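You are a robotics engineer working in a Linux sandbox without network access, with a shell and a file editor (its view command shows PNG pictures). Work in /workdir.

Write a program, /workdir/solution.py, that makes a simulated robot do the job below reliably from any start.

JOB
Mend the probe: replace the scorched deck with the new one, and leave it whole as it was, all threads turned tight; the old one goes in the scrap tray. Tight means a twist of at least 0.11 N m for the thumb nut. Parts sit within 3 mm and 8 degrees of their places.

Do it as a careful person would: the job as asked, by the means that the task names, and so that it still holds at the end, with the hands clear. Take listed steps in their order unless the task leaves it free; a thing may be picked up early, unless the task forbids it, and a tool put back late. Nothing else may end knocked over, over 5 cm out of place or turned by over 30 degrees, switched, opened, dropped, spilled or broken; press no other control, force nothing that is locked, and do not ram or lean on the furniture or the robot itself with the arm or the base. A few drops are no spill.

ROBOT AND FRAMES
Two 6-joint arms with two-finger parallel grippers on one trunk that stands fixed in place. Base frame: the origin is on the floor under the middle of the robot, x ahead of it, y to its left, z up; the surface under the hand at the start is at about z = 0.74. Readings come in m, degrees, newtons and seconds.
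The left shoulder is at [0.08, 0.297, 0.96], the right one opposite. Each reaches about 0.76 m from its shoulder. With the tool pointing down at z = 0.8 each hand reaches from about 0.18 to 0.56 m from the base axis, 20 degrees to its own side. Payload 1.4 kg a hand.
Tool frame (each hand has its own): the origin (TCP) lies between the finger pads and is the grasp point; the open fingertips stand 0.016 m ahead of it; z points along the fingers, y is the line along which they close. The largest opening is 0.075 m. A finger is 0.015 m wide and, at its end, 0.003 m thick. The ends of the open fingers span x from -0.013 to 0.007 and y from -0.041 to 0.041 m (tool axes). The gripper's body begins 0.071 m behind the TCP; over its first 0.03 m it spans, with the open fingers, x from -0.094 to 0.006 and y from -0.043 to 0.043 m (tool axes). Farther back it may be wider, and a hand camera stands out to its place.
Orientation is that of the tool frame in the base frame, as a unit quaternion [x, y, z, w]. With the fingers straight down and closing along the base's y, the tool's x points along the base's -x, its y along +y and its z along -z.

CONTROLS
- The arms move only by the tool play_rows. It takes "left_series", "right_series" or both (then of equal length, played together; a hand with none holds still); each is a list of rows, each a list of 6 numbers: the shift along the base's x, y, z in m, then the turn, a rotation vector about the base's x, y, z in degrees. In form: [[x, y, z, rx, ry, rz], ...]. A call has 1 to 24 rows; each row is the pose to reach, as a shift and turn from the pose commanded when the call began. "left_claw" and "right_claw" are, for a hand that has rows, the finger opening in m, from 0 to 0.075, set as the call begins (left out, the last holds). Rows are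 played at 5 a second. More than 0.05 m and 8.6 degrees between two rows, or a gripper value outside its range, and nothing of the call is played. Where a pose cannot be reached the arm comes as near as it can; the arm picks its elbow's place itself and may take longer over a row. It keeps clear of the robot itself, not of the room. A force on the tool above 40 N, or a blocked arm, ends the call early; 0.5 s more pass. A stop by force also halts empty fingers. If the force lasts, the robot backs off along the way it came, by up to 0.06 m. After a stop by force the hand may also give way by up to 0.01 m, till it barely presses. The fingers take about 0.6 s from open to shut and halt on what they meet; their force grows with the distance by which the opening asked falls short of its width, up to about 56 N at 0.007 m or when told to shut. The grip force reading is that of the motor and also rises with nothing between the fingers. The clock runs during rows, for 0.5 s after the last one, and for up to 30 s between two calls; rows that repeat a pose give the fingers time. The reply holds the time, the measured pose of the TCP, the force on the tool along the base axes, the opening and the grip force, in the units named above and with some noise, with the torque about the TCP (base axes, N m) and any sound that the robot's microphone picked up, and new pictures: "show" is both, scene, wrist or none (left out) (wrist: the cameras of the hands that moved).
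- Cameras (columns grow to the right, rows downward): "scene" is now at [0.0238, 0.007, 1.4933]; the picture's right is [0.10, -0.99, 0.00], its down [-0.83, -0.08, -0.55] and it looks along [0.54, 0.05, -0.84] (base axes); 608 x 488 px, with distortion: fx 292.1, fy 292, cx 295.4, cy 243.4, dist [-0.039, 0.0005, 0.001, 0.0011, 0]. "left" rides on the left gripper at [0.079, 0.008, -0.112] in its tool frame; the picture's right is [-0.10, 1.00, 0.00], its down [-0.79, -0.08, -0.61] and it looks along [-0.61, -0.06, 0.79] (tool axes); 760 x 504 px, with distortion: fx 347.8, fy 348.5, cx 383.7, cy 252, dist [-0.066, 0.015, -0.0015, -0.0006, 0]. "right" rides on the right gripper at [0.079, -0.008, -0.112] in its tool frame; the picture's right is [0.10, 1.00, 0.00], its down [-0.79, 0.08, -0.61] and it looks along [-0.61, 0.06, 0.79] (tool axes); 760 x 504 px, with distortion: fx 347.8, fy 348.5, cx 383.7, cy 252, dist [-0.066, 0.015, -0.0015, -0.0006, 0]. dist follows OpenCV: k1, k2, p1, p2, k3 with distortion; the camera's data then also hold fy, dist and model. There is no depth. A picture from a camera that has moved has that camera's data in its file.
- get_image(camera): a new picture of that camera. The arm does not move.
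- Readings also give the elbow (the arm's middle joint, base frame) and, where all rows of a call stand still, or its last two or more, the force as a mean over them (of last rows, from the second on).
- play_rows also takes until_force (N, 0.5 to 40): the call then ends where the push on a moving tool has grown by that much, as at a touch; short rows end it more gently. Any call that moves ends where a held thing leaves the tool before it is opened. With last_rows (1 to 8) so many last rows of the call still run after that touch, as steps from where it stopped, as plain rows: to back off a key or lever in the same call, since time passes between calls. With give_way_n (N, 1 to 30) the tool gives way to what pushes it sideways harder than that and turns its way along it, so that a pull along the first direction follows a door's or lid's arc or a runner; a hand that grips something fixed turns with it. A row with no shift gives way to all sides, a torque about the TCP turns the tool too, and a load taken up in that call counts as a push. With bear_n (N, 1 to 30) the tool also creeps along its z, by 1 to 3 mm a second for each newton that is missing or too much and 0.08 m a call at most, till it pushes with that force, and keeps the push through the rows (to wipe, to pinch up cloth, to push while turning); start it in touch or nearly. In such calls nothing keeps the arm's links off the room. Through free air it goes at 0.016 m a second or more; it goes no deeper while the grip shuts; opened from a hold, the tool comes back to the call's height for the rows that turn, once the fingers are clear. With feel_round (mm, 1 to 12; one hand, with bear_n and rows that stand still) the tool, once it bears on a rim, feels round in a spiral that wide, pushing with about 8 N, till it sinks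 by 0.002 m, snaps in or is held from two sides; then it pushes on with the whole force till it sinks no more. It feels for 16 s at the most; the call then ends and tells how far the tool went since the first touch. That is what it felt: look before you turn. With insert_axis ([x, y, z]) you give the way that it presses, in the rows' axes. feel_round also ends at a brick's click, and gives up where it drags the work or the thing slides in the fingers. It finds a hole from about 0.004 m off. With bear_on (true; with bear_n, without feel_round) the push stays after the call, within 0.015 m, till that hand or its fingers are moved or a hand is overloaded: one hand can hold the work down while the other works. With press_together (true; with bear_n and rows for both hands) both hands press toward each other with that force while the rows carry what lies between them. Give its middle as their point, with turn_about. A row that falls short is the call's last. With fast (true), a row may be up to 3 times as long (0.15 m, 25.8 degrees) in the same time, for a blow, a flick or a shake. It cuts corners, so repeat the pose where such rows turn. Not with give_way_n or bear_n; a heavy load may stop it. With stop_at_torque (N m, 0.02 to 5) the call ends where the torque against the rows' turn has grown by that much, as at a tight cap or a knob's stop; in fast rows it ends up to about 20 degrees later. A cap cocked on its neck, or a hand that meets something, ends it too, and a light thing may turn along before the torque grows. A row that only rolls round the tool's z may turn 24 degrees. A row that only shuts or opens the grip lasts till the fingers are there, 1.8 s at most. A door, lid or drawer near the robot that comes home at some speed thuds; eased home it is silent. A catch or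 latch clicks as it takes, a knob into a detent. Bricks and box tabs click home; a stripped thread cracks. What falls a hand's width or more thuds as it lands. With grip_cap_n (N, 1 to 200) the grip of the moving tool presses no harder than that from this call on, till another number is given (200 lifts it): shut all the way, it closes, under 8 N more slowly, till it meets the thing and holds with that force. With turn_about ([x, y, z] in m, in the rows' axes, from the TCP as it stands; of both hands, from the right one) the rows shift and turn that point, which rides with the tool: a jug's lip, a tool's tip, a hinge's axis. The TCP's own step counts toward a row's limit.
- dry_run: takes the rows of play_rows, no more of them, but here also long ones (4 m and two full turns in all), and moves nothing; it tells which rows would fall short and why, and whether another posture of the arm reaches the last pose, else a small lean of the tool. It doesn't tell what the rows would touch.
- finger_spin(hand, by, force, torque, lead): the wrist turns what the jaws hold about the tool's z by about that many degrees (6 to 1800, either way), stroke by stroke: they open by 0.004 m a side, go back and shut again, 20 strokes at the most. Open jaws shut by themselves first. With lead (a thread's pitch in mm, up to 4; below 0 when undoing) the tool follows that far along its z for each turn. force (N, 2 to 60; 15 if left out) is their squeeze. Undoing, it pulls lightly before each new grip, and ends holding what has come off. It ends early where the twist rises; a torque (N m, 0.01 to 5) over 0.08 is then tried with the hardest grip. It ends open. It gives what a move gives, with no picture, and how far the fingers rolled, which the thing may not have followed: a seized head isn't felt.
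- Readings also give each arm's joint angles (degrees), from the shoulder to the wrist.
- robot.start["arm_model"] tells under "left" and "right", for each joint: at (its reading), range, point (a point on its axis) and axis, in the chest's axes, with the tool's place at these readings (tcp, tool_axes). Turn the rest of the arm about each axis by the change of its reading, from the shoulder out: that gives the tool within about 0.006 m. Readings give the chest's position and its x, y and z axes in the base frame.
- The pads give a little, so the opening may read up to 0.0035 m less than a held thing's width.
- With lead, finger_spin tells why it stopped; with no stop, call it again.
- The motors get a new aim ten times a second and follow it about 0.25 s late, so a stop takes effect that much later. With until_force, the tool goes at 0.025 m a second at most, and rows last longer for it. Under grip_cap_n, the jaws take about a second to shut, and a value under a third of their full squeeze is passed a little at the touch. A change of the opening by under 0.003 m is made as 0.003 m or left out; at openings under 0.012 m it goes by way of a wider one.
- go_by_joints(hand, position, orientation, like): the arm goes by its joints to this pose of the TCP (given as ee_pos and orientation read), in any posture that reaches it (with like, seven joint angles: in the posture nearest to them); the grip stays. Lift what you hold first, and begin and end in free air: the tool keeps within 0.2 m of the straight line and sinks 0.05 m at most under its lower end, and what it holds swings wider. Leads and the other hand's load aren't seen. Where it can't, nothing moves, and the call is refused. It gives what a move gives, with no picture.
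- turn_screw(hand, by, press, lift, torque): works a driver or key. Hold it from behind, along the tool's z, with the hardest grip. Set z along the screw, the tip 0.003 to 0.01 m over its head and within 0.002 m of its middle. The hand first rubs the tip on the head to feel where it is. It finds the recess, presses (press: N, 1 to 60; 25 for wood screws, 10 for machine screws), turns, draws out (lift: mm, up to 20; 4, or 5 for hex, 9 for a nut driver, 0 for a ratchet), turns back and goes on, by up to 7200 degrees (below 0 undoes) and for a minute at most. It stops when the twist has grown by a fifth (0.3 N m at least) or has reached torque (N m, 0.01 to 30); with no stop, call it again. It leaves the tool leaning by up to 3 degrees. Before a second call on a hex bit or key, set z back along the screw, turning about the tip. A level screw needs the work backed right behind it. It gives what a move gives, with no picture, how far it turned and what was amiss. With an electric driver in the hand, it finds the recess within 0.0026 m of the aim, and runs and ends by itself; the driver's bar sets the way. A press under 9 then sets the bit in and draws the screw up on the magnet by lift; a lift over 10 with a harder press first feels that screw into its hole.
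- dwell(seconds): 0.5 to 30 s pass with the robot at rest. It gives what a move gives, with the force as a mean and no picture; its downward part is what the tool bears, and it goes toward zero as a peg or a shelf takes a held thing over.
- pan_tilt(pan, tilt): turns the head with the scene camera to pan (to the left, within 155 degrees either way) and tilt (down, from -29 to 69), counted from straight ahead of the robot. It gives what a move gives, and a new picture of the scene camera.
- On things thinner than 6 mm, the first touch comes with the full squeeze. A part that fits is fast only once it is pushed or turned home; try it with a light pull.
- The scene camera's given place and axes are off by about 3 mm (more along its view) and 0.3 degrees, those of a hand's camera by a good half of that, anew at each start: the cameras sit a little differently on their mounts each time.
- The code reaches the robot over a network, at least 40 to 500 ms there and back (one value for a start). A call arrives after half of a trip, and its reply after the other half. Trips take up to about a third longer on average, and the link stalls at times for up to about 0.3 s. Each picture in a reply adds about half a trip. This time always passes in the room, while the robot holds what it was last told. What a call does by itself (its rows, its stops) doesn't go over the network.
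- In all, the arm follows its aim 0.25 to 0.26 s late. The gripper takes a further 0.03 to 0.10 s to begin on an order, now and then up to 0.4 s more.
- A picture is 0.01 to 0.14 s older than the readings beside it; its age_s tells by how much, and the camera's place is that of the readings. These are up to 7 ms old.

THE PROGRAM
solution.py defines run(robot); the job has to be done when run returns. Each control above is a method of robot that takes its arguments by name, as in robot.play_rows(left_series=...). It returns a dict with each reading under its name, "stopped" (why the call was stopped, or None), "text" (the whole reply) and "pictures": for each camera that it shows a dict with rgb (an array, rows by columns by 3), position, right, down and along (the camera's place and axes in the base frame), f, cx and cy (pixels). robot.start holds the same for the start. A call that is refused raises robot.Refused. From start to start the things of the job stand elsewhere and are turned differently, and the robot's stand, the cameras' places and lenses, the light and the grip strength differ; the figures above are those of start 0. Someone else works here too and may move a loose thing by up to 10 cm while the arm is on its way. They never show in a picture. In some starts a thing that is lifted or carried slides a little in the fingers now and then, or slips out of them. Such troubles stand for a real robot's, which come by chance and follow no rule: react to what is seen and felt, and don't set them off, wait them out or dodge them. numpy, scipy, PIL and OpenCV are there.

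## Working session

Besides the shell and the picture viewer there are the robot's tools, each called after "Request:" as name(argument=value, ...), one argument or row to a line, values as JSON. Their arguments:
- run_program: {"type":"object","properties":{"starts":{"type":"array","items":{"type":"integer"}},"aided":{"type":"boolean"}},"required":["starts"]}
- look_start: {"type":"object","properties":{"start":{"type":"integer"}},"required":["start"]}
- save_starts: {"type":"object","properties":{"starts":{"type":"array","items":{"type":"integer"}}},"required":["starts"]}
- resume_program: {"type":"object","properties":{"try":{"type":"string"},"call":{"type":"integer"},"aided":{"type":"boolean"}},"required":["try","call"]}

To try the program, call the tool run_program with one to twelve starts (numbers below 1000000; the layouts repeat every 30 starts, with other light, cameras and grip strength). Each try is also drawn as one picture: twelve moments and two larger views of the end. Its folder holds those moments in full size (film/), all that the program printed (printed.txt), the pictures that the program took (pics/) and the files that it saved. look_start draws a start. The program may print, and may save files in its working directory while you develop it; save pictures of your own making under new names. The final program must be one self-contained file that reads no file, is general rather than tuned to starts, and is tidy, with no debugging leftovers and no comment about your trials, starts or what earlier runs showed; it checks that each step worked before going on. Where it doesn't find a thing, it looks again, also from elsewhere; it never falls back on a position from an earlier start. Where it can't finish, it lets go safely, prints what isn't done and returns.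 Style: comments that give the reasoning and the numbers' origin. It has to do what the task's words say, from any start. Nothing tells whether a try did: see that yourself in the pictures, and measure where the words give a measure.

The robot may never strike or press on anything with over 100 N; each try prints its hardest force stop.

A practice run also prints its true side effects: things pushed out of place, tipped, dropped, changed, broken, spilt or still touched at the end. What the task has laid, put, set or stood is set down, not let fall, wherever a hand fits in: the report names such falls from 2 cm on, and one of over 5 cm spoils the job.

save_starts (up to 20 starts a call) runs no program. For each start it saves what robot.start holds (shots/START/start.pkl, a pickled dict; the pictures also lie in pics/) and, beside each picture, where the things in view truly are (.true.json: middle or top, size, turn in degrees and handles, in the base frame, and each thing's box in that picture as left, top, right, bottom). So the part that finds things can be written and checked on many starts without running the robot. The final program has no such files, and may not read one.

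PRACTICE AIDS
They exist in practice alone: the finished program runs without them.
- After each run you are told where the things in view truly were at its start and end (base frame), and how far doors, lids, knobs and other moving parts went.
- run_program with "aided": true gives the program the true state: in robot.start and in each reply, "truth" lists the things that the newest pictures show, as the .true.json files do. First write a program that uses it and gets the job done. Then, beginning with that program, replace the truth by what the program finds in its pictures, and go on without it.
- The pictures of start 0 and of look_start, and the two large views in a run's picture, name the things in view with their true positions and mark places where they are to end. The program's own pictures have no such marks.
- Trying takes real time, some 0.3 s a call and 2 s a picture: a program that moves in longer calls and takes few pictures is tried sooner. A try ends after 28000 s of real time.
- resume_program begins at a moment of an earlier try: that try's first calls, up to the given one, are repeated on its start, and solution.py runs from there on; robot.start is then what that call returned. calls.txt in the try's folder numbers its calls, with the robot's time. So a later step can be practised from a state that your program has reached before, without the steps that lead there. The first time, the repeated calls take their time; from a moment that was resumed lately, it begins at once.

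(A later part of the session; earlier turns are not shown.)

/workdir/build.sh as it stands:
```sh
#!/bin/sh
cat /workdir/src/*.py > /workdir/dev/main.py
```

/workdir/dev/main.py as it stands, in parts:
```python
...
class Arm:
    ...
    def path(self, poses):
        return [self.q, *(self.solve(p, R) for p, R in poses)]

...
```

```bash
cd /workdir && cat src/f_job.py
```

```text
# ---------------------------------------------------------------------------------------------
# The bench: what stands where, and how things are found, taken and stood somewhere
# ---------------------------------------------------------------------------------------------

class Bench:
    def __init__(self, robot):
        self.robot = robot
        self.arms = self.worker, self.helper = Arm(robot, "left"), Arm(robot, "right")
        self.worker.other, self.helper.other = self.helper, self.worker
        # The lowest deck is taken with the hand leaning back, or the rod would meet the hand's body.
        self.old = Part("scorched deck", GREEN, 25, 10, 18, 30, 2, 30, pitch=-12)
        self.new = Part("new deck", GREEN, 25, 10, 18, 30, 2, 30, pitch=-12)
        self.decks = [Part("camera deck", PURPLE, 25, 10, 18, 48, 2, 30),
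                      Part("compass deck", BLUE, 25, 10, 18, 66, 2, 30),
                      Part("radio deck", YELLOW, 25, 10, 18, 84, 2, 30)]
        self.shell = Part("shell", None, 29, 72, 72, 30, 50, 15)
        self.lid = Part("lid", RED, 29, 10, 10, 102, 2.5, 30)
        self.nut = Part("nut", None, 11.7, 14, 14, 117, 1.5, 30)
        self.probe, self.tray = Probe([self.old, *self.decks], self.shell, self.lid, self.nut), Tray()
        self.stack, self.on_table = self.probe.stack, [self.probe, self.new, self.tray]
        self.table = None

    def others(self, thing):
        return [other for other in self.on_table if other is not thing and other.p is not None
                and not (other is self.probe and thing in self.stack)]

    def holder(self, part):
        return next((arm for arm in self.arms if arm.held is part), None)

    # ----- Seeing

    def survey(self, things, pan=0):
        """With the hands out of the way, map the table and find these things by the scene camera.
        Returns those that it does not find; it is too far off to tell the nut or the shell."""
        for arm in self.arms:
            self.rest(arm)
        view = View(self.robot.pan_tilt(pan=pan, tilt=56)["pictures"]["scene"])
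        self.table, missing = Table(view, self.table), []
        for thing in things:
            fits = [Fit(view, thing.shape(marks=False), p, R, (5, 3, 0.3, 5), (4,))
                    for p, R in thing.candidates(view, AHEAD, 0.55)
                    if thing.hue is not None and -thing.radius - 0.04 < self.table.room(p) < 0.005
                    and all(apart(p, other.p) > 0.035 for other in self.others(thing))]
            fit = max(fits, key=lambda fit: fit.good, default=None)
            log("survey", thing.name, [(f.p[:2] * 1e3, round(f.good, 2)) for f in fits])
            if fit is None or thing.merit(view, fit) < (0.5 if thing is self.tray else 0.55):
                note(view, fit, "survey " + thing.name, None)
                missing.append(thing)
            else:
                thing.p, thing.R = at(fit.p), turned(yaw_of(fit.R)) if thing is self.tray else thing.R
        return missing

    def locate(self, arm, view, thing, reach=0.045, floor=0.0):
        """Find a thing that stands within reach of where it was, so high up, in a hand's picture.
        Returns by how much it stands higher than that."""
        if thing is self.shell and 30 < tilt_of(thing.R) < 60:  # it may hang on the rod, leaning any way
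            fit = max((Fit(view, thing.shape(), thing.p, turned(yaw) @ thing.R, (4, 3, 2, 8))
                       for yaw in range(0, 360, 10)), key=lambda fit: fit.good * fit.edges.share ** 0.5)
            note(view, fit, "hanging shell", thing.p)
            if fit.good > 0.55:
                thing.p, thing.R = fit.p, fit.R
                return 0.0
        for other in self.others(thing):
            if other not in (self.tray, self.shell) and (other.p - view.t) @ view.R[:, 2] > 0.05:
                view.block(other.hull())

        def free(p, margin=0.005):  # the tray's label has round letters, like the nut's hole
            if thing.fallen and self.table.room(p, ever=True) < -0.012 and apart(p, self.tray.p) > 0.07:
                return False  # that is the floor, or something that is no part of the job
            return all(other.gap(at(p)) > margin for other in self.others(thing)
                       if other is not self.tray or thing is self.nut)

        fit = find_thing(view, thing, reach, floor, arm.doubt(thing.p), free)
        note(view, fit, "locate " + thing.name, thing.p)
        if thing.fallen:
            lying = find_fallen(view, thing, reach, arm.doubt(thing.p), free, fit.p)
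            note(view, lying, "fallen " + thing.name, thing.p)
            log("   merits %.2f %.2f" % (thing.merit(view, fit), thing.merit(view, lying) if lying else 0))
            was_lying = tilt_of(thing.R) > 60  # then it has the benefit of the doubt
            least = max(thing.merit(view, fit) - 0.2 * was_lying, 0.55 - 0.08 * was_lying)
            if lying is not None and thing.merit(view, lying) > least:
                thing.p, thing.R = lying.p, lying.R
                return 0.0
        if thing.merit(view, fit) < (0.55 if reach > 0.02 else 0.45):  # on bare table a fit gets up to 0.4
            raise Lost(thing)
        if thing.fallen and tilt_of(thing.R) > 5:
            thing.R = np.eye(3)
        thing.fallen &= norm(view.t - fit.p) > 0.25  # only a close look proves that it stands
        if thing.keyed:
            R = fit.R @ turned(key_yaw(view, fit.p, fit.R, thing.hue))
            fit = Fit(view, thing.shape(), fit.p, R, (1, 1, arm.doubt(thing.p)[1], 3), (3,))
            note(view, fit, "keyed " + thing.name, thing.p)
        excess = fit.p[2] - TABLE - floor
        if thing is not self.tray:
            arm.learn(view, fit, thing, floor)
        thing.p = fit.p
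        if thing.keyed or thing is self.tray:
            thing.R = turned(yaw_of(fit.R))
        return excess

    def look_for(self, thing, swing):
        """Whether the nearer free hand's camera, swung so far, finds a thing around where it is thought to be."""
        for arm in sorted(self.arms, key=lambda arm: apart(thing.p, arm.shoulder)):
            # From 0.06 m before it and 0.19 m up, the picture takes in 0.13 m all round it.
            yaw = arm.bearing(thing.p) + swing
            pitch = np.clip(250 * (apart(thing.p, arm.shoulder) - 0.38), 0, 25)
            p, R = at(thing.p - turned(yaw) @ [0.06 + 0.006 * pitch, 0, 0], 0.19), orient(yaw, pitch)
            if arm.held is None and arm.reach(p, R) is not None:
                view, arm.watched = self.travel(arm, p, R, opening=0.075, look=True), None
                for reach in (0.04, 0.14):
                    with suppress(Lost):
                        self.locate(arm, view, thing, reach)
                        return True
                break
        return False

    def search(self, thing):
        """Look for a thing that is hidden or has been moved or dropped: with a hand's camera from several sides,
        and in between with the scene camera, which at least shows where something new lies."""
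        if thing.p is None:  # the one place that the scene camera does not see is behind the probe
            thing.p = at(AHEAD) if self.probe.p is None else at(self.probe.p + 0.08 * unit(self.probe.p * [1, 1, 0]))
        for swing, pan in ((0, 0), (60, 20), (-60, -20)):
            if self.look_for(thing, swing):
                return
            last = thing.p, thing.R
            if not self.survey([thing], pan) and (not thing.fallen or self.look_for(thing, swing)):
                return
            places = sorted(self.table.strays(self.others(thing)), key=partial(apart, last[0]))
            log("STRAYS", [p[:2] * 1e3 for p in places])
            for p in places[:4]:
                thing.p, thing.R = p, turned(yaw_of(thing.R))
                if self.look_for(thing, swing):
                    return
            thing.p, thing.R = last
        thing.fallen = thing not in (self.tray, self.probe)
        raise Lost(thing, "is nowhere to be seen on the table")

    def see_held(self, arm, view):
        """Find the held part in the fingers, in which it may have slid."""
        part, (p, R) = arm.held, arm.carried()
        shape = part.fallen_shape(view, p, R) if part.fallen else part.shape()
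        fit = Fit(view, shape, p, R, (2, 2, 1, 2))
        if fit.good < 0.6 and not part.fallen:
            fit = max(fit, Fit(view, shape, p, R, (6, 6, 8, 8), (22, 10, 4)), key=lambda fit: fit.good)
        note(view, fit, "held " + part.name, p)
        if arm.opening < part.width - 0.005:
            raise Trouble(f"the {part.name} is not in the fingers")
        part.seen = fit.good > 0.45
        part.p, part.R = (fit.p, fit.R) if part.seen else (p, R)
        arm.note_grip(part.p, part.R)
        if part is not self.shell:
            view.block(part.hull())

    # ----- Moving, gripping and setting down

    def travel_height(self, arm):
        """Of the TCP, for the fingers and all that hangs from them to pass 20 mm over the tallest thing."""
        hang = 0.017 if arm.held is None else max(0.017, norm(arm.in_hand[0]) + 0.005)
        tops = [part.hull()[:, 2].max() for part in self.on_table if part.fallen]
        return max([TABLE + self.probe.top, *tops]) + 0.02 + hang

    def travel(self, arm, p, R, **options):
        self.rest(arm.other)
        return arm.travel(p, R, self.travel_height(arm), **options)

    def rest(self, arm):
        """Out to the side, where the arm hides nothing and is not in the other's way."""
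        R = orient(40 * arm.outward)
        p = at(np.r_[arm.shoulder, 0] - 0.25 * R[:, 0], 0.24)
        if norm(arm.p - p) > 0.03:
            arm.travel(p, R, self.travel_height(arm))

    def hover(self, arm, part, p, R):
        """Bring the open hand over a part that was last seen at p, and find it from there."""
        view = self.travel(arm, grip_point(part, p, R) + 0.05 * UP, R, opening=part.opening, look=True)
        self.locate(arm, view, part)

    def close_on(self, arm, part, R, look, higher=0.0):
        """Come down on a part, looking again on the way, for it may be moved at any time; then grip it."""
        def target():
            return grip_point(part, part.foot(part.p, part.R) + higher * UP, R)

        look(arm.go(target() + 0.02 * UP, R, look=True))
        for _ in range(3):
            arm.settle(target(), R, 0.0015)
            look(arm.hold(look=True))
            if norm((target() - arm.p) / [0.0028, 0.0028, 0.0018]) < 1:
                break
        if arm.p[2] > target()[2] + 0.008:
            arm.barred.append(arm.q)  # the next try takes another grip
            raise Trouble(f"something keeps the hand from getting down to the {part.name}")
        arm.note_grip(part.p, part.R)
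        view = arm.relax(5, opening=0.0, squeeze=part.squeeze, look=True)
        log("   shut", part.name, (target() - arm.p) * 1e3, arm.opening)
        arm.watched = None
        if not arm.grips(part.width):
            arm.relax(3, opening=part.opening)
            raise Trouble(f"the fingers missed the {part.name}")
        arm.held, arm.load, part.landed = part, WEIGHT * (part is self.probe), None
        (self.stack if part in self.stack else self.on_table).remove(part)
        self.see_held(arm, view)

    def release(self, arm, opening=None):
        part, (p, R) = arm.held, arm.carried()
        part.p, part.R = p, R if part.fallen else turned(yaw_of(R))
        arm.relax(3, opening=opening or part.opening)
        arm.held = arm.watched = None

    def set_down(self, arm, p, heading, pitch=None, opening=None):
        """Stand the held part at p, which is just below it, and look that it stands."""
        part, (tcp, R) = arm.held, arm.holding(p, heading, pitch)
        for depth in (0.004, 0.010, 0.016):
            arm.go(tcp - depth * UP, R, step=0.006)
            log("   down", (arm.p - tcp) * 1e3, arm.force)
            if arm.p[2] > tcp[2] - depth + 0.0025:  # the arm stops short: the part stands
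                break
        if arm.p[2] > tcp[2] + 0.008 and part.seen:  # one that was not seen may have slid down in the fingers
            self.table.take(p, part.radius + 0.01)
            raise Trouble(f"something lies where the {part.name} was to go")
        self.release(arm, opening)
        self.on_table.append(part)
        lift = 0.035 + 0.06 * abs(R[2, 0])  # the camera of a pitched hand is low, and would not see into the tray
        view = arm.play(arm.lead(arm.column(arm.p, arm.R, arm.p[2] + lift)), look=True)
        self.locate(arm, view, part, 0.025, p[2] - TABLE)

    def fetch(self, part, goal, limit=np.inf):
        """Get a part into a hand so that it can go on to its goal, by way of other places if need be,
        or if the grip that the goal asks for costs more than the limit where the part stands."""
        for _ in range(10):
            arm = self.holder(part)
            if arm is not None:
                if goal(arm, *arm.held_as()) < np.inf:
                    return arm
                self.park(arm, goal)
                limit = np.inf
            p, yaw = part.p, yaw_of(part.R)
            grip = self.best_grip(part, p, yaw, goal)
            if grip is None or grip[0] > limit:
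                grip = self.best_grip(part, p, yaw, anyhow)
            if grip is None:
                self.drag(part)
                continue
            _, arm, swing, pitch = grip
            log("PICK", part.name, arm.side, swing, pitch, part.p * 1e3, "cost %.1f" % grip[0])
            R = orient(arm.bearing(p) + swing, pitch)
            self.hover(arm, part, p, R)
            if apart(part.p, p) < 0.012 and abs(wrap(yaw_of(part.R) - yaw)) < 10:  # else the choice is made anew
                self.close_on(arm, part, R, lambda view: self.locate(arm, view, part, 0.012))
        raise Trouble(f"the {part.name} can't be brought into the right grip")

    def park(self, arm, goal):
        """Stand the held part near the probe, so that it can be taken from there for its goal;
        failing that, so that it can be taken at all, and go on from there in another grip."""
        part, (pitch, twist) = arm.held, arm.held_as()
        options = [(apart(p, self.probe.p) / 0.2 + abs(swing) / 180 + lack(self.table.room(p), 0.05) / 0.04, p, swing)
                   for p in self.free_spots(part, 0.022) if apart(p, arm.shoulder) > 0.19 for swing in SWINGS]

        def to_put(p, swing):
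            return hindrance(arm, part, p, swing, pitch, self.others(part))

        def to_take(goal, p, swing):
            grip = self.best_grip(part, p, arm.bearing(p) + swing + twist, goal)
            return 0.3 * grip[0] if grip else np.inf

        best = cheapest(options, to_put, partial(to_take, goal)) or cheapest(options, to_put, partial(to_take, anyhow))
        if best is None:
            raise Trouble(f"there is no room on the table for the {part.name}")
        _, p, swing = best
        log("PARK", part.name, arm.side, swing, p * 1e3, "cost %.1f" % best[0])
        heading = arm.bearing(p) + swing
        self.see_held(arm, self.travel(arm, *arm.holding(p + 0.02 * UP, heading), look=True))
        self.set_down(arm, p, heading)

    def stand_up(self, part):
        """Right a fallen part. The hand takes it pitched one way and sets it down pitched the other way,
        which turns it by up to 90 degrees; so a deck upside down goes by way of its rim."""
        for _ in range(10):
            if not part.fallen:
                return
            arm, p, axis = self.holder(part), part.foot(part.p, part.R), part.R[:, 2]
            if arm is not None:
                self.lay_down(arm)
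                continue
            grip = self.righting_grip(part, part.p, part.R)
            if grip is None:
                self.drag(part)
                continue
            _, arm, swing, pitch = grip
            log("RIGHT", part.name, arm.side, swing, pitch, p * 1e3, axis, "cost %.1f" % grip[0])
            R = orient(arm.bearing(p) + swing, pitch)
            self.hover(arm, part, p, R)
            if part.fallen and apart(part.foot(part.p, part.R), p) < 0.015 and norm(part.R[:, 2] - axis) < 0.15:
                self.close_on(arm, part, R, lambda view: self.locate(arm, view, part, 0.012))
        raise Trouble(f"the {part.name} has fallen over and can't be stood up")

    def drag(self, part):
        """Free a part that lies too close to something for any grip: set the shut fingers on it and draw it
        into the open. The fingertips have more hold on it than the table has."""
        best = self.way_out(part) if part is not self.probe else None  # drawn by its top, the probe would topple
        if best is None:
            raise Lost(part, "lies where no hand can get at it")
        shift = best[1]
        _, arm, heading, pitch = self.best_touch(part, shift)
        log("DRAG", part.name, arm.side, heading - arm.bearing(part.p), pitch, part.p * 1e3, shift * 1e3, best[0])
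        R, p = orient(heading, pitch), part.crown()
        self.locate(arm, self.travel(arm, grip_point(part, p, R) + 0.04 * UP, R, opening=0.0, look=True), part)
        if apart(part.crown(), p) < 0.008:  # else the choice is made anew
            tcp = grip_point(part, part.crown(), R)
            arm.go(tcp, R, step=0.008)
            arm.play(arm.lead(arm.path((tcp + k * shift, R) for k in np.linspace(0, 1, 14)), press=4))
            log("   dragged", (arm.p - tcp - shift) * 1e3, arm.force)
            part.p, part.landed, arm.watched = part.p + shift, None, None
            self.locate(arm, arm.go(arm.p + 0.04 * UP, step=0.008, look=True), part)

    def lay_down(self, arm):
        """Set a fallen part down as far righted as this grip allows: upright, on its side, or as it lay."""
        part, upright = arm.held, arm.held_as()[0]
        pitches = [upright - np.sign(upright) * tilt for tilt in (0, 90, 180)]
        pitch = next((pitch for pitch in pitches if overpitch(pitch) < 15), 0)
        stands = pitch == upright
        higher = 0 if stands else part.radius - 0.005  # on its rim a part is held higher: 1 mm gives 0.4 degrees
        pitch = np.clip(pitch, *STEEPEST + np.array([-400, 400]) * higher)
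        spots = self.free_spots(part, 0.022 + part.face / 4)[::5]

        def surcharge(p, swing):
            tcp, R = arm.holding(p, arm.bearing(p) + swing, pitch)
            pose = tcp + R @ arm.in_hand[0], R @ arm.in_hand[1]
            cost = self.awkward(arm, part, part.foot(*pose), swing, pitch)
            if stands or cost == np.inf:
                return cost
            grip = self.righting_grip(part, *pose)
            return cost + 0.3 * grip[0] if grip else np.inf

        best = cheapest([(apart(p, part.p) / 0.2 + abs(swing) / 180 + lack(self.table.room(p), 0.06) / 0.02,
                          p, swing) for p in spots for swing in SWINGS], surcharge)
        if best is None:
            raise Trouble(f"there is no room on the table for the {part.name}")
        _, p, swing = best
        log("LAY", part.name, arm.side, swing, pitch, upright, p * 1e3, "cost %.1f" % best[0])
        heading = arm.bearing(p) + swing
        self.see_held(arm, self.travel(arm, *arm.holding(p + 0.02 * UP, heading, pitch), look=True))
        self.set_down(arm, p, heading, pitch)

    # ----- Choosing

    def awkward(self, arm, part, p, swing, pitch):
        """The hindrance of a hand that may come so low that it needs bare table under its body too."""
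        R = orient(arm.bearing(p) + swing, pitch)
        points = grip_point(part, p, R) + hand_points(R, part.opening)
        low = points[(points[:, 2] < TABLE + 0.04) & (apart(points, p) > 0.07)]
        return hindrance(arm, part, p, swing, pitch, self.others(part)) + 4 * (self.table.room(low) < 0).any()

    def righting_grip(self, part, p, R):
        """The cheapest (cost, arm, swing, pitch) to take a fallen part: the fingers close across its axis,
        and what a stroke can't right is a drawback for every 10 degrees."""
        foot, options = part.foot(p, R), []
        for arm in self.arms:
            along = deg(np.arctan2(R[1, 2], R[0, 2])) - arm.bearing(foot)
            for swing in SWINGS if abs(R[2, 2]) > 0.98 else wrap(along + np.array([0, 180])):
                for pitch in (*STEEPEST, 0, 27):
                    left = overpitch(pitch_of(R.T @ orient(arm.bearing(foot) + swing, pitch)))
                    options.append((abs(swing) / 90 + left / 10 + (arm is self.helper), arm, swing, pitch))
        return cheapest(options, lambda arm, swing, pitch: self.awkward(arm, part, foot, swing, pitch))

    def best_grip(self, part, p, yaw, goal):
        """The cheapest (cost, arm, swing, pitch) to take a part that stands so. goal(arm, pitch, twist) is
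        the cost of what is to be done with it then; twist is the part's yaw from the hand's heading."""
        options = [(abs(swing) / 90 + abs(pitch) / 20 + (arm is self.helper)
                    + goal(arm, pitch, wrap(yaw - arm.bearing(p) - swing)), arm, swing, pitch)
                   for arm in self.arms for swing in SWINGS for pitch in {part.pitch, *PITCHES}]

        def surcharge(arm, swing, pitch):
            tips = p + np.outer([1, -1], turned(arm.bearing(p) + swing)[:, 1]) * (part.radius + 0.03)
            cramped = np.sum(self.table.room(tips) < -0.005) * (part is not self.probe)
            return cramped + hindrance(arm, part, p, swing, pitch, self.others(part))

        return cheapest([option for option in options if option[0] < np.inf], surcharge)

    def best_touch(self, part, shift):
        """The cheapest (cost, arm, heading, pitch) to draw a part so far with the shut fingers."""
        way = np.linspace(part.crown(), part.crown() + shift, 4)

        def surcharge(arm, heading, pitch):
            return max(hindrance(arm, part, p, heading - arm.bearing(p), pitch, self.others(part), MM) for p in way)

        return cheapest([(abs(swing) / 90 + abs(pitch) / 20 + (arm is self.helper), arm, arm.bearing(part.p) + swing,
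                          pitch) for arm in self.arms for swing in SWINGS for pitch in (-20, 0, 27, 44)], surcharge)

    def way_out(self, part):
        """The cheapest (cost, shift) that brings a part to where it can be taken, and no closer to anything on
        the way. One that lies on its side goes along its axis, or it would roll from under the fingers."""
        axis = part.R[:, 2]
        spine = part.p + np.outer(np.linspace(0, part.face, 5), axis)
        directions = np.outer([1, -1], unit(axis * [1, 1, 0])) if abs(axis[2]) < 0.5 else circle(1, 0)[::2]

        def to_pass(shift):
            way = np.linspace(spine, spine + shift, 12) * [1, 1, 0] + TABLE * UP
            gaps = [other.gap(way).min(1) for other in self.others(part)]
            return np.inf if any(gap.min() < min(gap[0], part.radius + 0.008) - 0.003 for gap in gaps) else 0

        def to_touch(shift):
            return (self.best_touch(part, shift) or [np.inf])[0]

        def to_take(shift):
            p = part.p + shift
            grip = self.righting_grip(part, p, part.R) if part.fallen else self.best_grip(part, p, 0, anyhow)
            return grip[0] if grip else np.inf

        return cheapest([(far / 0.05 + lack(self.table.room(spine[2] + far * direction), part.radius) / 0.008,
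                          far * direction) for direction in directions for far in (0.03, 0.06, 0.09, 0.12, 0.15)],
                        to_pass, to_take, to_touch)

    def free_spots(self, part, gap):
        """Where the part would stand on bare table, this far from everything else, and farther from
        the two things that the hand must get at while all the rest stands about."""
        spots = self.table.spots(part.radius + 0.008)
        for other in self.others(part):
            spots = spots[other.gap(spots) > part.radius + gap + 0.03 * (other in (self.probe, self.new))]
        return spots
```

```bash
cd /workdir && sed -n 1,300p src/g_job.py
```

```text
# ---------------------------------------------------------------------------------------------
# The job
# ---------------------------------------------------------------------------------------------

STROKE = 108  # degrees to either side; the wrist rolls 118
UNDO, DO_UP = 1, -1  # the thread is right-handed: 0.8 mm a turn, 5 mm long
# Where the two hands meet, for a left working arm: well within both arms' reach, clear of the trunk, and
# so high that the camera under the level hand passes over the tray.
MEETING, LIFT = np.array([0.35, 0.21]), 0.1
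TIGHT, TIGHTEN_TO = 0.11, 0.19  # N m; the readings scatter by 0.03, hence the margin


class Job(Bench):
    origin = spot = None  # where the probe stood, and where it is worked on
    caught = None  # a part that has slipped and hangs on top of the key rod or of the decks
    hands_together = False

    # ----- Where the probe stands

    def find_things(self):
        missing = [self.probe, self.tray, self.new]
        for pan in (0, 20, -20):
            missing = missing and self.survey(missing, pan)
        for thing in dict.fromkeys([*missing, self.probe]):  # a close look at the probe also shows the arm's errors
            self.search(thing)
        self.origin = self.probe.p = at(self.probe.p)

    def choose_spot(self):
        """Choose the working arm and the probe's place: that arm lifts straight up over the rod only within
        0.33 m of its shoulder."""
        probe, rest = self.probe, self.others(self.probe)
        self.worker, self.helper = sorted(self.arms, key=lambda arm: apart(probe.p, arm.shoulder))
        spots = np.vstack([probe.p, self.table.spots(probe.radius + 0.012)])
        near = apart(spots, self.worker.shoulder)
        gap = np.min([thing.gap(spots) for thing in rest], axis=0)
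        fit = (near > 0.22) & (near < 0.33) & (gap > probe.radius + 0.03)
        cost = apart(spots, probe.p) / 0.2 + abs(near - 0.29) / 0.08 + np.maximum(0.12 - gap, 0) / 0.02

        def bother(p):
            """What it costs to get at the new deck and the tray, with the probe standing at p."""
            origin, probe.p = probe.p, p
            grip, drop = self.best_grip(self.new, self.new.p, 0, anyhow), min(self.tray_drops().values())
            probe.p = origin
            return min(grip[0] if grip else 20, 20) + min(drop, 20)

        least = bother(None)
        best = cheapest(list(zip(cost[fit], spots[fit])), lambda p: 0.5 * (bother(p) - least))
        if best is None:
            raise Trouble("there is no free place to work on the probe")
        self.spot = best[1]
        log("SPOT", self.worker.side, self.spot * 1e3, "cost %.1f" % best[0])

    def move_probe(self, p):
        """Carry the probe by its nut, without turning it, and low, so that it would stay upright if it slipped."""
        probe, start = self.probe, at(self.probe.p)
        if apart(start, p) < 0.005 and probe in self.on_table:
            return

        def goal(arm, pitch, twist):
            swing = wrap(-twist - arm.bearing(p))
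            turn = abs(swing - np.clip(swing, -95, 95))
            return turn / 10 + hindrance(arm, probe, p, np.clip(swing, -95, 95), pitch, self.others(probe))

        arm = self.fetch(probe, goal)
        heading = arm.bearing(p) + np.clip(wrap(-arm.held_as()[1] - arm.bearing(p)), -95, 95)
        start = at(probe.p)
        way = np.linspace(start, p, 20)
        clear = (all(thing.gap(way).min() > probe.radius + 0.02 for thing in self.others(probe))
                 and (self.table.room(way[apart(way, start) > 0.1]) > probe.radius).all())
        height = (0.018 if clear else self.tray.top + 0.02) * UP
        log("CARRY", p * 1e3, heading, height)
        self.see_held(arm, arm.go(*arm.holding(start + height, heading_of(arm.R)), step=0.01, look=True))
        self.see_held(arm, arm.go(*arm.holding(p + height, heading), look=True))
        self.set_down(arm, p, heading)

    def calibrate(self):
        """Four looks at the standing probe, from all round, show most of the arm's errors."""
        arm, probe = self.worker, self.probe
        for swing in (100, 35, -35, -100):
            R = orient(arm.bearing(probe.p) + swing)
            self.locate(arm, self.travel(arm, at(probe.p, 0.165), R, opening=self.nut.opening, look=True), probe)
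        log("CALIBRATED", deg(arm.x[:9]))

    # ----- The nut

    def see_nut(self, view):
        """Find the probe under the open hand; returns by how much the nut stands above the lid."""
        probe = self.probe
        fit = Fit(view, probe.shape(), probe.p, np.eye(3), (3, 4, 1.5, 1), (16, 6))
        note(view, fit, "lid", probe.p)
        if fit.good < 0.5:
            raise Lost(probe)
        if probe in self.on_table:
            self.worker.watched = None
            self.worker.learn(view, fit, probe)
        # In the other hand it may lean, and then it is the place straight under the nut that counts.
        probe.p = at(fit.p) if probe in self.on_table else fit.p + ROD_TOP * (fit.R[:, 2] - UP)
        face = Shape().ring(11.7, 126).ring(HOLE, 126)  # of the nut when it is down on the lid
        nut = Fit(view, face, fit.p + 0.0025 * UP, fit.R, (0.3, 3, 0.01, 0.01), (8, 3))
        note(view, nut, "nut", fit.p)
        if nut.good < 0.5:
            raise Trouble("the nut is not on the rod")
        log("   RISE %.2f" % ((nut.p - fit.p) @ fit.R[:, 2] * 1e3))
        return (nut.p - fit.p) @ fit.R[:, 2]

    def over_nut(self, swing):
        """Bring the open hand over the nut, swung so far from straight out; returns the nut's rise."""
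        R = orient(self.worker.bearing(self.probe.p) + swing)
        return self.see_nut(self.travel(self.worker, at(self.probe.p, 0.16), R, opening=self.nut.opening, look=True))

    def strokes(self, way):
        """Turn the nut with the probe on the table, pressing down so that the base does not turn along.
        Yields the nut's rise before each stroke."""
        arm, shift, rise = self.worker, np.zeros(3), self.over_nut(-way * STROKE)
        start, end = arm.bearing(self.probe.p) + way * STROKE * np.array([-1, 1])
        yield rise
        arm.settle(grip_point(self.probe, self.probe.p, orient(start)), orient(start))
        for _ in range(24):  # eleven strokes are the whole thread
            press = 13 if way == UNDO and rise < 0.0005 else 8
            aims, last = arm.roll(np.r_[self.probe.p[:2], arm.p[2]], start, end, press)
            arm.play([arm.aim, arm.q, *aims, aims[-1], last], opening=0.0, squeeze=200, fast=True)
            p = grip_point(self.probe, self.probe.p, orient(start))
            aims, _ = arm.roll(p + shift, end, start, lift=0.003)
            view = arm.play([arm.aim, *aims], opening=self.nut.opening, fast=True, look=True)
            shift += 0.4 * (p - arm.p)
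            rise = self.see_nut(view)
            yield rise
        raise Trouble("the nut does not follow the thread")

    def unscrew(self):
        """The nut is free at a rise of 5 mm, which is seen only to 1 mm. Strokes beyond that do no harm,
        so those that end near it are counted, the nearer the more, till they are enough for certain."""
        spare = 0
        for k, rise in enumerate(self.strokes(UNDO)):
            if k == 3 and rise < 0.0007:  # three strokes are 1.4 mm: the base turns along
                self.in_both_hands(UNDO)
                raise Trouble("the nut was too tight to be undone on the table")
            spare += np.clip((rise - 0.0035) / MM, 0, 1)
            if spare > 4.5:
                return

    def screw_down(self):
        for rise in self.strokes(DO_UP):
            if rise < 0.0014:  # a stroke is 0.5 mm and must not meet the lid, or it spins the probe
                return

    def take_base(self):
        """The helper comes in level and takes the base of the lifted probe, which it sees from the side."""
        arm, (p, R) = self.helper, self.worker.carried()
        shape = Shape().solid(29, 0, 30).ring(29, 0, DARK).ring(29, 30).flank(29, 0, 30, DARK).flank(29, 0, 30, DARK)
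        for part in (self.new, *self.decks, self.lid):
            r, z0, z1 = np.array([part.radius, part.seat, part.seat + part.face]) / MM
            shape.solid(r, z0, z1).ring(r, z0).ring(r, z1).flank(r, z0, z1)
        level = orient(arm.bearing(p), 80)
        arm.travel(p + 0.013 * UP - 0.12 * level[:, 2], level, self.travel_height(arm), opening=0.075)
        self.hands_together = True
        # This arm's errors are not measured, so the first look may be 30 mm and 6 degrees off.
        shifts = MM * lattice([0], [-18, 0, 18], [-18, 0, 18]) @ turned(arm.bearing(p)).T
        doubt, spans = (10, 8, 4, 1), (24, 8)
        for back in (0.07, 0.04, 0.015, 0.0):
            turn = rot(np.cross(UP, R[:, 2])) @ level
            tcp = p + 0.013 * R[:, 2] - turn @ [-0.002, 0, 0.008 + back]
            view = arm.go(tcp, turn, step=0.012, look=True)
            if norm(arm.p - tcp) > 0.008:
                raise Trouble("the other hand does not get to the base")
            fit = max((Fit(view, shape, p + shift, R, doubt, spans) for shift in shifts), key=lambda fit: fit.good)
            note(view, fit, "base", p)
            if fit.good > 0.5:
                p, R, shifts, doubt, spans = fit.p, fit.R, [0], (4, 4, 1, 1), (16, 5)
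            elif back > 0.03:  # closer than that the hand shades the probe, and the last fit will do
                raise Trouble("the other hand does not see the probe")
        arm.relax(6, opening=0.0, squeeze=40)
        log("   helper shut", arm.opening)
        if not arm.grips(2 * self.probe.radius):
            raise Trouble("the other hand missed the base")

    def regrip(self, heading):
        """With the base in the other hand: let go of the nut, turn back to this heading, and take it anew."""
        arm, probe = self.worker, self.probe
        p, probe.p = arm.p, arm.carried()[0]
        for lift in (0.003, 0.02, 0.02):
            arm.relax(3, opening=self.nut.opening)
            view = arm.play(arm.roll(p + lift * UP, heading_of(arm.R), heading)[0], fast=True, look=True)
            with suppress(Trouble):
                self.see_nut(view)
            arm.settle(grip_point(probe, probe.p, orient(heading)), orient(heading), 0.002, 0.002)
            arm.relax(5, opening=0.0)
            arm.note_grip(probe.p, np.eye(3))
            if arm.grips(self.nut.width):
                return
        raise Trouble("the fingers missed the nut")

    def wring(self, start, end):
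        """Turn the nut against the other hand, feeling the twist in both wrists; returns the last twist."""
        arm, way, twists = self.worker, np.sign(end - start), [0.0]
        self.helper.relax(load=WEIGHT)
        arm.load = 0
        for stroke in range(9 if way == DO_UP else 1):  # nine strokes are 3 mm of thread
            if stroke:
                self.regrip(start)
            p, heading = arm.p, start
            while abs(end - heading) > 4:
                step = way * min(24 if max(twists[-2:]) < 0.09 or way == UNDO else 10, abs(end - heading))
                aims, _ = arm.roll(p, heading, heading + step)
                arm.play(aims[1:] + aims[-1:] * 2)
                self.helper.read(arm.reply)
                heading += step
                twists.append(way * (self.helper.torque[2] - arm.torque[2]) / 2)
                log("   twist %.0f %.3f" % (heading - start, twists[-1]), arm.torque, self.helper.torque, "lag %.2f" % deg(arm.aim[5] - arm.q[5]), (arm.p - p) * 1e3, truth("base", "nut"))
                if abs(wrap(heading_of(arm.R) - heading)) > 12:  # 0.4 N m would hold it back by 3 degrees
                    raise Trouble("the wrist does not follow")
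                # A long turn at one twist is the fingers slipping on the nut: they give no more.
                if way == DO_UP and (np.mean(twists[-2:]) > TIGHTEN_TO or sum(np.array(twists) > TIGHT + 0.03) > 12):
                    return np.mean(twists[-2:])
        return np.mean(twists[-2:])

    def part_hands(self):
        """The helper lets go of the base and backs off, but not before the other hand has the nut."""
        worker, helper = self.worker, self.helper
        if helper.grips(2 * self.probe.radius) and not worker.grips(self.nut.width):
            self.regrip(worker.bearing(worker.p))
        p, R = worker.carried()
        worker.note_grip(p, R @ turned(yaw_of(self.probe.R) - yaw_of(R)))  # the nut has turned, the base has not
        worker.relax(load=WEIGHT)
        helper.relax(4, opening=0.075)
        back = helper.p - 0.1 * helper.R[:, 2]
        if helper.reach(back, helper.R) is not None:  # else it has not come near yet
            helper.go(back)
        self.hands_together = False

    def in_both_hands(self, way):
        """The table's friction holds the base against no more than about 0.1 N m, and a hand that lies level
        can't get down to it there. So one hand lifts the probe by the nut, and the other holds the base."""
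        arm, meeting = self.worker, at(MEETING * [1, self.worker.outward], LIFT)
        # The stroke is short on the inner side, where the hand's body would pass close over the other hand.
        swings = sorted(arm.outward * np.array([STROKE, -48]))[::way]
        self.over_nut(swings[0])
        self.spot = at(self.probe.p)
        self.close_on(arm, self.probe, orient(arm.bearing(self.spot) + swings[0]), self.see_nut)
        self.see_held(arm, arm.go(arm.p + LIFT * UP, step=0.012, look=True))
        start, end = arm.bearing(meeting) + swings
        self.see_held(arm, arm.go(*arm.holding(meeting, start), look=True))
        self.take_base()
        twist = self.wring(start, end)
        self.part_hands()
        self.lower_probe(arm, self.spot)
        return twist

    def lower_probe(self, arm, p):
        """Bring the held probe over p at the height that it has, and stand it there."""
        self.rest(arm.other)
        heading = heading_of(arm.R) + arm.bearing(p) - arm.bearing(arm.p)
        arm.go(*arm.holding(np.r_[p[:2], arm.carried()[0][2]], heading))
        self.see_held(arm, arm.go(*arm.holding(p + 0.012 * UP, heading), step=0.015, look=True))
        self.set_down(arm, p, heading)

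    def tighten(self):
        twist = self.in_both_hands(DO_UP)
        if twist < TIGHT + 0.02:
            raise Trouble("the nut does not come tight")
        print(f"The nut has taken a twist of {twist:.2f} N m.")

    # ----- Parts off and on

    def see_probe(self, view):
        """A close look past what the hand holds; returns how far the probe is off the table."""
        fit = Fit(view, self.probe.shape(), self.probe.p, np.eye(3), (3, 1.5, 0.3, 1))
        note(view, fit, "probe", self.probe.p)
        if fit.good < 0.4:
            raise Lost(self.probe)
        self.probe.p = at(fit.p)
        return fit.p[2] - TABLE

    def slide(self, height, heading, step=0.005, look=False):
        """Move the held part along the rod; returns by how much it stays above that height."""
        arm = self.worker
        p, R = arm.holding(at(self.probe.p, height), heading)
        view = arm.go(p, R, step=step, look=look)
        log("   slide %.0f" % (height * 1e3), (arm.p - p) * 1e3, arm.force)
        if look:
            self.see_held(arm, view)
            if self.see_probe(view) > 0.003:
                raise Trouble(f"the probe comes up with the {arm.held.name}")
        return arm.p[2] - p[2]

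    def wiggle(self, heading):
        """Circle round the rod, barely bearing down, so that a rim that has caught on a deck slips off it."""
        arm = self.worker
        p, R = arm.holding(at(self.probe.p), heading)
        middle = np.r_[p[:2], arm.p[2] - 0.001]
        arm.play(arm.lead(arm.path((middle + turned(yaw) @ [0.002, 0, 0], R) for yaw in range(0, 361, 60))))

    def take_off(self, part):
        log("OFF", part.name)
        arm, heading = self.worker, self.worker.bearing(self.probe.p)
        level, self.caught = KEY_TOP if part is self.caught else part.seat, None
        part.p, R = at(self.probe.p, level), orient(heading, part.pitch)
        p = grip_point(part, part.p, R)
```

```bash
cd /workdir && sed -n 301,600p src/g_job.py
```

```text
        def look(view):
            if part is self.old:  # soot hides its edges and its marks, so go by the base and the other decks
                self.locate(arm, view, self.probe, 0.015)
                part.p, part.R = at(self.probe.p, level), turned(self.decks[0].home)
            else:
                self.locate(arm, view, part, 0.015, level)

        look(self.travel(arm, np.r_[p[:2], max(p[2] + 0.035, TABLE + 0.15)], R, opening=part.opening, look=True))
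        # Under these two lies something at least as wide, which the fingertips must not catch.
        self.close_on(arm, part, R, look, 0.002 * (part in (self.lid, self.old)))
        if part is self.lid and arm.p[2] < grip_point(part, part.p, R)[2]:
            self.release(arm)
            self.stack.append(part)
            raise Trouble("the fingers may have caught the shell too")
        if part is not self.nut and part.home is None:
            part.home = yaw_of(part.R)
        try:
            heights = np.linspace(level + 0.008, ROD_TOP + 0.008, int((ROD_TOP - level) / 0.035) + 2)
            for height in heights:
                self.slide(height, heading, 0.008, look=True)
        except Trouble:
            if part is self.nut and arm.opening > part.width - 0.005:  # it is still on the thread
                self.slide(part.seat - 0.002, heading)
                self.release(arm)
                self.stack.append(part)
            raise

    def onto_probe(self, part):
        """The goal of a part that is to go on: held as it came off, and so turned that the wrist has room."""
        def goal(arm, pitch, twist):
            swing = 0 if part.home is None else abs(wrap(part.home - twist - arm.bearing(self.probe.p)))
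            return swing / 45 if arm is self.worker and abs(pitch - part.pitch) < 5 and swing < 75 else np.inf
        return goal

    def put_on(self, part):
        arm = self.fetch(part, self.onto_probe(part), 5)  # at that cost the hand clears a thing by under 10 mm
        log("ON", part.name)
        heading = arm.bearing(self.probe.p) if part.home is None else part.home - arm.held_as()[1]
        # The clear shell's height is seen only to 3 mm, so it hovers higher. The top deck is level with the key rod.
        mouth, hover = (KEY_TOP, 0.006) if part is self.shell else (ROD_TOP, 0.003)
        view = self.travel(arm, *arm.holding(at(self.probe.p, ROD_TOP + 0.02), heading), look=True)
        self.see_held(arm, view)
        self.see_probe(view)
        for _ in range(6):
            for _ in range(3):
                arm.settle(*arm.holding(at(self.probe.p, mouth + hover), heading), 0.0008)
                view = arm.hold(look=True)
                self.see_held(arm, view)
                self.see_probe(view)
                log("   off", (part.p - at(self.probe.p, mouth)) * 1e3)
                if apart(part.p, self.probe.p) < 0.001:
                    break
            if self.slide(mouth - 0.007, heading) < 0.003:
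                break
            self.slide(mouth + 0.01, heading, look=True)
        else:
            raise Trouble(f"the {part.name} does not go over the rod")
        if part.keyed:
            heading = part.home - arm.held_as()[1]
            for turn in (0, 4, -4, 8, -8, 12, -12):  # the key hole has 2 degrees of play each way
                self.slide(KEY_TOP + 0.003, heading + turn, 0.008)
                if self.slide(KEY_TOP - 0.007, heading + turn) < 0.003:
                    heading += turn
                    break
            else:
                self.slide(ROD_TOP + 0.01, heading, 0.008, look=True)
                self.park(arm, self.onto_probe(part))  # on the table its key hole is looked for anew
                raise Trouble(f"the {part.name} does not take the key rod")
        height = arm.carried()[0][2] - TABLE
        for level in np.linspace(height, part.seat - 0.003, int(abs(height - part.seat) / 0.015) + 2)[1:]:
            for _ in range(3):
                if self.slide(level, heading, 0.006) < 0.006:
                    break
                self.wiggle(heading)
            else:
                raise Trouble(f"the {part.name} sticks")
        self.release(arm)
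        self.stack.append(part)
        if part.keyed:
            self.key_at(yaw_of(part.R))
        view = arm.go(np.r_[arm.p[:2], max(TABLE + 0.15, arm.p[2] + 0.03)], look=True)
        if self.locate(arm, view, part, 0.012, part.seat) > 0.004:
            raise Trouble(f"the {part.name} is not down on its seat")

    def key_at(self, yaw):
        for deck in (self.new, *self.decks):
            deck.home = yaw

    def remove(self, part):
        if part in self.stack:
            if part is self.nut:
                self.unscrew()
            self.take_off(part)
        if self.worker.held is part:
            self.park(self.worker, self.into_tray() if part is self.old else self.onto_probe(part))
            if part in self.decks:  # on the probe the rod may have hidden its key hole; now it is in plain sight
                part.home = self.worker.bearing(self.probe.p) + yaw_of(part.R) - heading_of(self.worker.R)
        if part is self.decks[0]:  # all decks sit on one key rod: take the middle one of the three yaws
            self.key_at(min((deck.home for deck in self.decks),
                            key=lambda yaw: sum(abs(wrap(deck.home - yaw)) for deck in self.decks)))

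    def refit(self, part):
        if part in self.stack:  # it fell down the rod or was let go too high: take it up again
            self.take_off(part)
        self.put_on(part)

    # ----- The two decks

    def bring_near(self):
        """Stand the new deck where it can be taken for the probe, while there is still room to move."""
        goal = self.onto_probe(self.new)
        grip = self.new in self.on_table and self.best_grip(self.new, self.new.p, 0, goal)
        if not grip or grip[0] > 1.5:
            self.park(self.fetch(self.new, anyhow), goal)

    def tray_drop(self, arm, pitch):
        """The cheapest (cost, place in the tray's frame, swing, lean) to stand the old deck in the tray.
        Pitching the hand 5 degrees more leans the deck a little, but reaches 16 mm farther."""
        def surcharge(offset, swing, lean):
            p = at(self.tray.p + self.tray.R @ offset, self.tray.floor)
            return hindrance(arm, self.old, p, swing, pitch + lean, self.others(self.old), self.old.width + 0.01)

        options = [(norm(offset) / 0.04 + abs(swing) / 90 + lean / 2, offset, swing, lean)
                   for offset in MM * lattice(range(-27, 28, 9), range(-14, 15, 7), [0])
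                   for swing in SWINGS[:5] for lean in (0, 5) if not lean or pitch > 45]
        return cheapest(options, surcharge) or [np.inf]

    def tray_drops(self):
        pitches = self.old.pitch, *PITCHES
        return {(arm, pitch): self.tray_drop(arm, pitch)[0] for arm in self.arms for pitch in pitches}

    def into_tray(self):
        """The goal of the old deck: a grip that gets it into the tray nearly as well as the best one."""
        drops = self.tray_drops()

        def goal(arm, pitch, twist):
            cost = drops[arm, min((self.old.pitch, *PITCHES), key=lambda planned: abs(planned - pitch))]
            return cost if cost < min(drops.values()) + 3 else np.inf
        return goal

    def scrap(self):
        old, tray = self.old, self.tray
        if old in self.on_table and tray.contains(old):
            return
        if min(self.tray_drops().values()) == np.inf:
            raise Lost(tray)  # out of reach as last seen: look again
        arm = self.fetch(old, self.into_tray())
        for height in (0.06, 0.035):
            _, *drop = self.tray_drop(arm, arm.held_as()[0])
            if not drop:
                raise Trouble("the scrap tray is out of reach")
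            offset, swing, lean = drop
            p = at(tray.p + tray.R @ offset, tray.floor)
            heading, pitch = arm.bearing(p) + swing, arm.held_as()[0] + lean
            log("SCRAP", arm.side, drop, p * 1e3, pitch, "cost %.1f" % _)
            tcp, R = arm.holding(p + height * UP, heading, pitch)
            view = self.travel(arm, tcp, R, look=True) if height > 0.05 else arm.go(tcp, R, look=True)
            self.see_held(arm, view)
            self.locate(arm, view, tray)
        self.set_down(arm, at(tray.p + tray.R @ offset, tray.floor), heading, pitch, old.width + 0.01)
        if not tray.contains(old):
            raise Trouble("the scorched deck is not in the tray")

    # ----- All in order

    def fell_on_rod(self, arm, part):
        """Whether a part that has left the fingers over the rod is on it, on its seat or caught higher up."""
        if part.p[2] < TABLE + ROD_TOP - 0.004 and part.seat > KEY_TOP or part.p[2] < TABLE + KEY_TOP - 0.004:
            return True
        view = arm.go(np.r_[arm.p[:2], max(arm.p[2] + 0.01, TABLE + 0.165)], look=True)
        levels, part.p = np.array([part.seat, max(part.seat, KEY_TOP)]), self.probe.p
        fit = max((find_thing(view, part, 0.008, level, arm.doubt(part.p), lambda p: True) for level in levels),
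                  key=lambda fit: fit.good)
        note(view, fit, "dropped " + part.name, part.p)
        if fit.good < 0.57 or apart(fit.p, self.probe.p) > 0.006:  # the probe's other rims alone give up to 0.5
            return False
        self.caught = part if np.abs(fit.p[2] - TABLE - levels).argmin() else None
        return True

    def note_fall(self, arm):
        """Work out where a part that has left the fingers is, or else where to start looking for it."""
        part = arm.held
        self.release(arm)
        over_rod = part is not self.probe and apart(part.p, self.probe.p) < (0.03 if part is self.shell else 0.01)
        if over_rod and self.fell_on_rod(arm, part):
            self.stack.append(part)
            return
        part.p = part.landed = at(part.p)
        part.R, part.fallen = turned(yaw_of(part.R)), part is not self.probe
        if over_rod and part is self.shell:  # so it would hang on the rod's tip, its lower rim against the decks
            part.p, part.R = at(self.probe.p, 0.088), rot([0, rad(39), 0])
        self.on_table.append(part)

    def recover(self, trouble):
        """Take stock after a step has failed: what has left the fingers, and where and how things lie now."""
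        lost = [trouble.thing] if isinstance(trouble, Lost) else []
        reply = self.robot.dwell(seconds=1)
        for arm in self.arms:
            arm.read(reply)
        if self.hands_together:
            self.part_hands()
        for arm in self.arms:
            part, arm.watched = arm.held, None
            if part is not None and arm.opening < part.width - 0.005:
                self.note_fall(arm)
                lost += [part] * (part in self.on_table)
            if arm.held is self.probe:
                p = arm.carried()[0]
                self.lower_probe(arm, self.spot if p[2] > TABLE + 0.03 else at(p))
            arm.rise(self.travel_height(arm))
        for thing in lost:
            self.search(self.probe if thing in self.stack else thing)
        for part in [*self.on_table, *(arm.held for arm in self.arms if arm.held is not None)]:
            if part is self.old and self.tray.contains(part):  # there it may lie as it likes
                part.fallen = False
            if part.fallen:
                self.stand_up(part)

    def attempt(self, step, *arguments):
        """Each step starts from the state that it finds, so it can simply be tried again."""
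        trouble = None
        for _ in range(6):
            try:
                if trouble is not None:
                    self.recover(trouble)
                return step(*arguments)
            except (Trouble, self.robot.Refused) as error:
                trouble = error
                print(f"Trouble: {trouble}")
                log("TROUBLE", trouble)
        raise Trouble(str(trouble))

    def steps(self):
        upper = [*self.decks, self.shell, self.lid, self.nut]
        yield "find the probe, the new deck and the tray", self.find_things
        yield "choose a place to work", self.choose_spot
        yield "bring the probe near", self.move_probe, self.spot
        yield "measure the arm's errors", self.calibrate
        yield "look over the table", self.survey, []
        yield "lay the new deck ready", self.bring_near
        for part in [*upper[::-1], self.old]:
            yield f"take off the {part.name}", self.remove, part
        for part in [self.new, *upper]:
            yield f"put on the {part.name}", self.refit, part
        yield "screw the nut down", self.screw_down
        yield "tighten the nut", self.tighten
        yield "put the scorched deck in the tray", self.scrap
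        yield "put the probe back", self.move_probe, self.origin

    def finish(self):
        """Put down whatever is still held, and take the hands away."""
        with suppress(Trouble, self.robot.Refused):
            self.recover(None)
        for arm in self.arms * 3:
            with suppress(Trouble, self.robot.Refused):
                if arm.held is self.probe:
                    self.lower_probe(arm, self.spot)
                elif arm.held is not None:
                    self.lay_down(arm)
                self.rest(arm)


def run(robot):
    job = Job(robot)
    for task, *step in job.steps():
        log("STEP", task)
        try:
            job.attempt(*step)
        except Trouble as trouble:
            print(f"Not done: could not {task} ({trouble}), nor what comes after it.")
            break
    else:
        print("Done: the new deck is in, the nut is tight and the scorched deck is in the tray.")
    job.finish()
```

```bash
cd /workdir && ./build.sh && cp -r src src_058 && cat > solution.py <<'E'
import sys; sys.path.insert(0,'/workdir/dev'); import tdrop
def run(robot): tdrop.run(robot,last=19)
E
```

```text
(no output)
```

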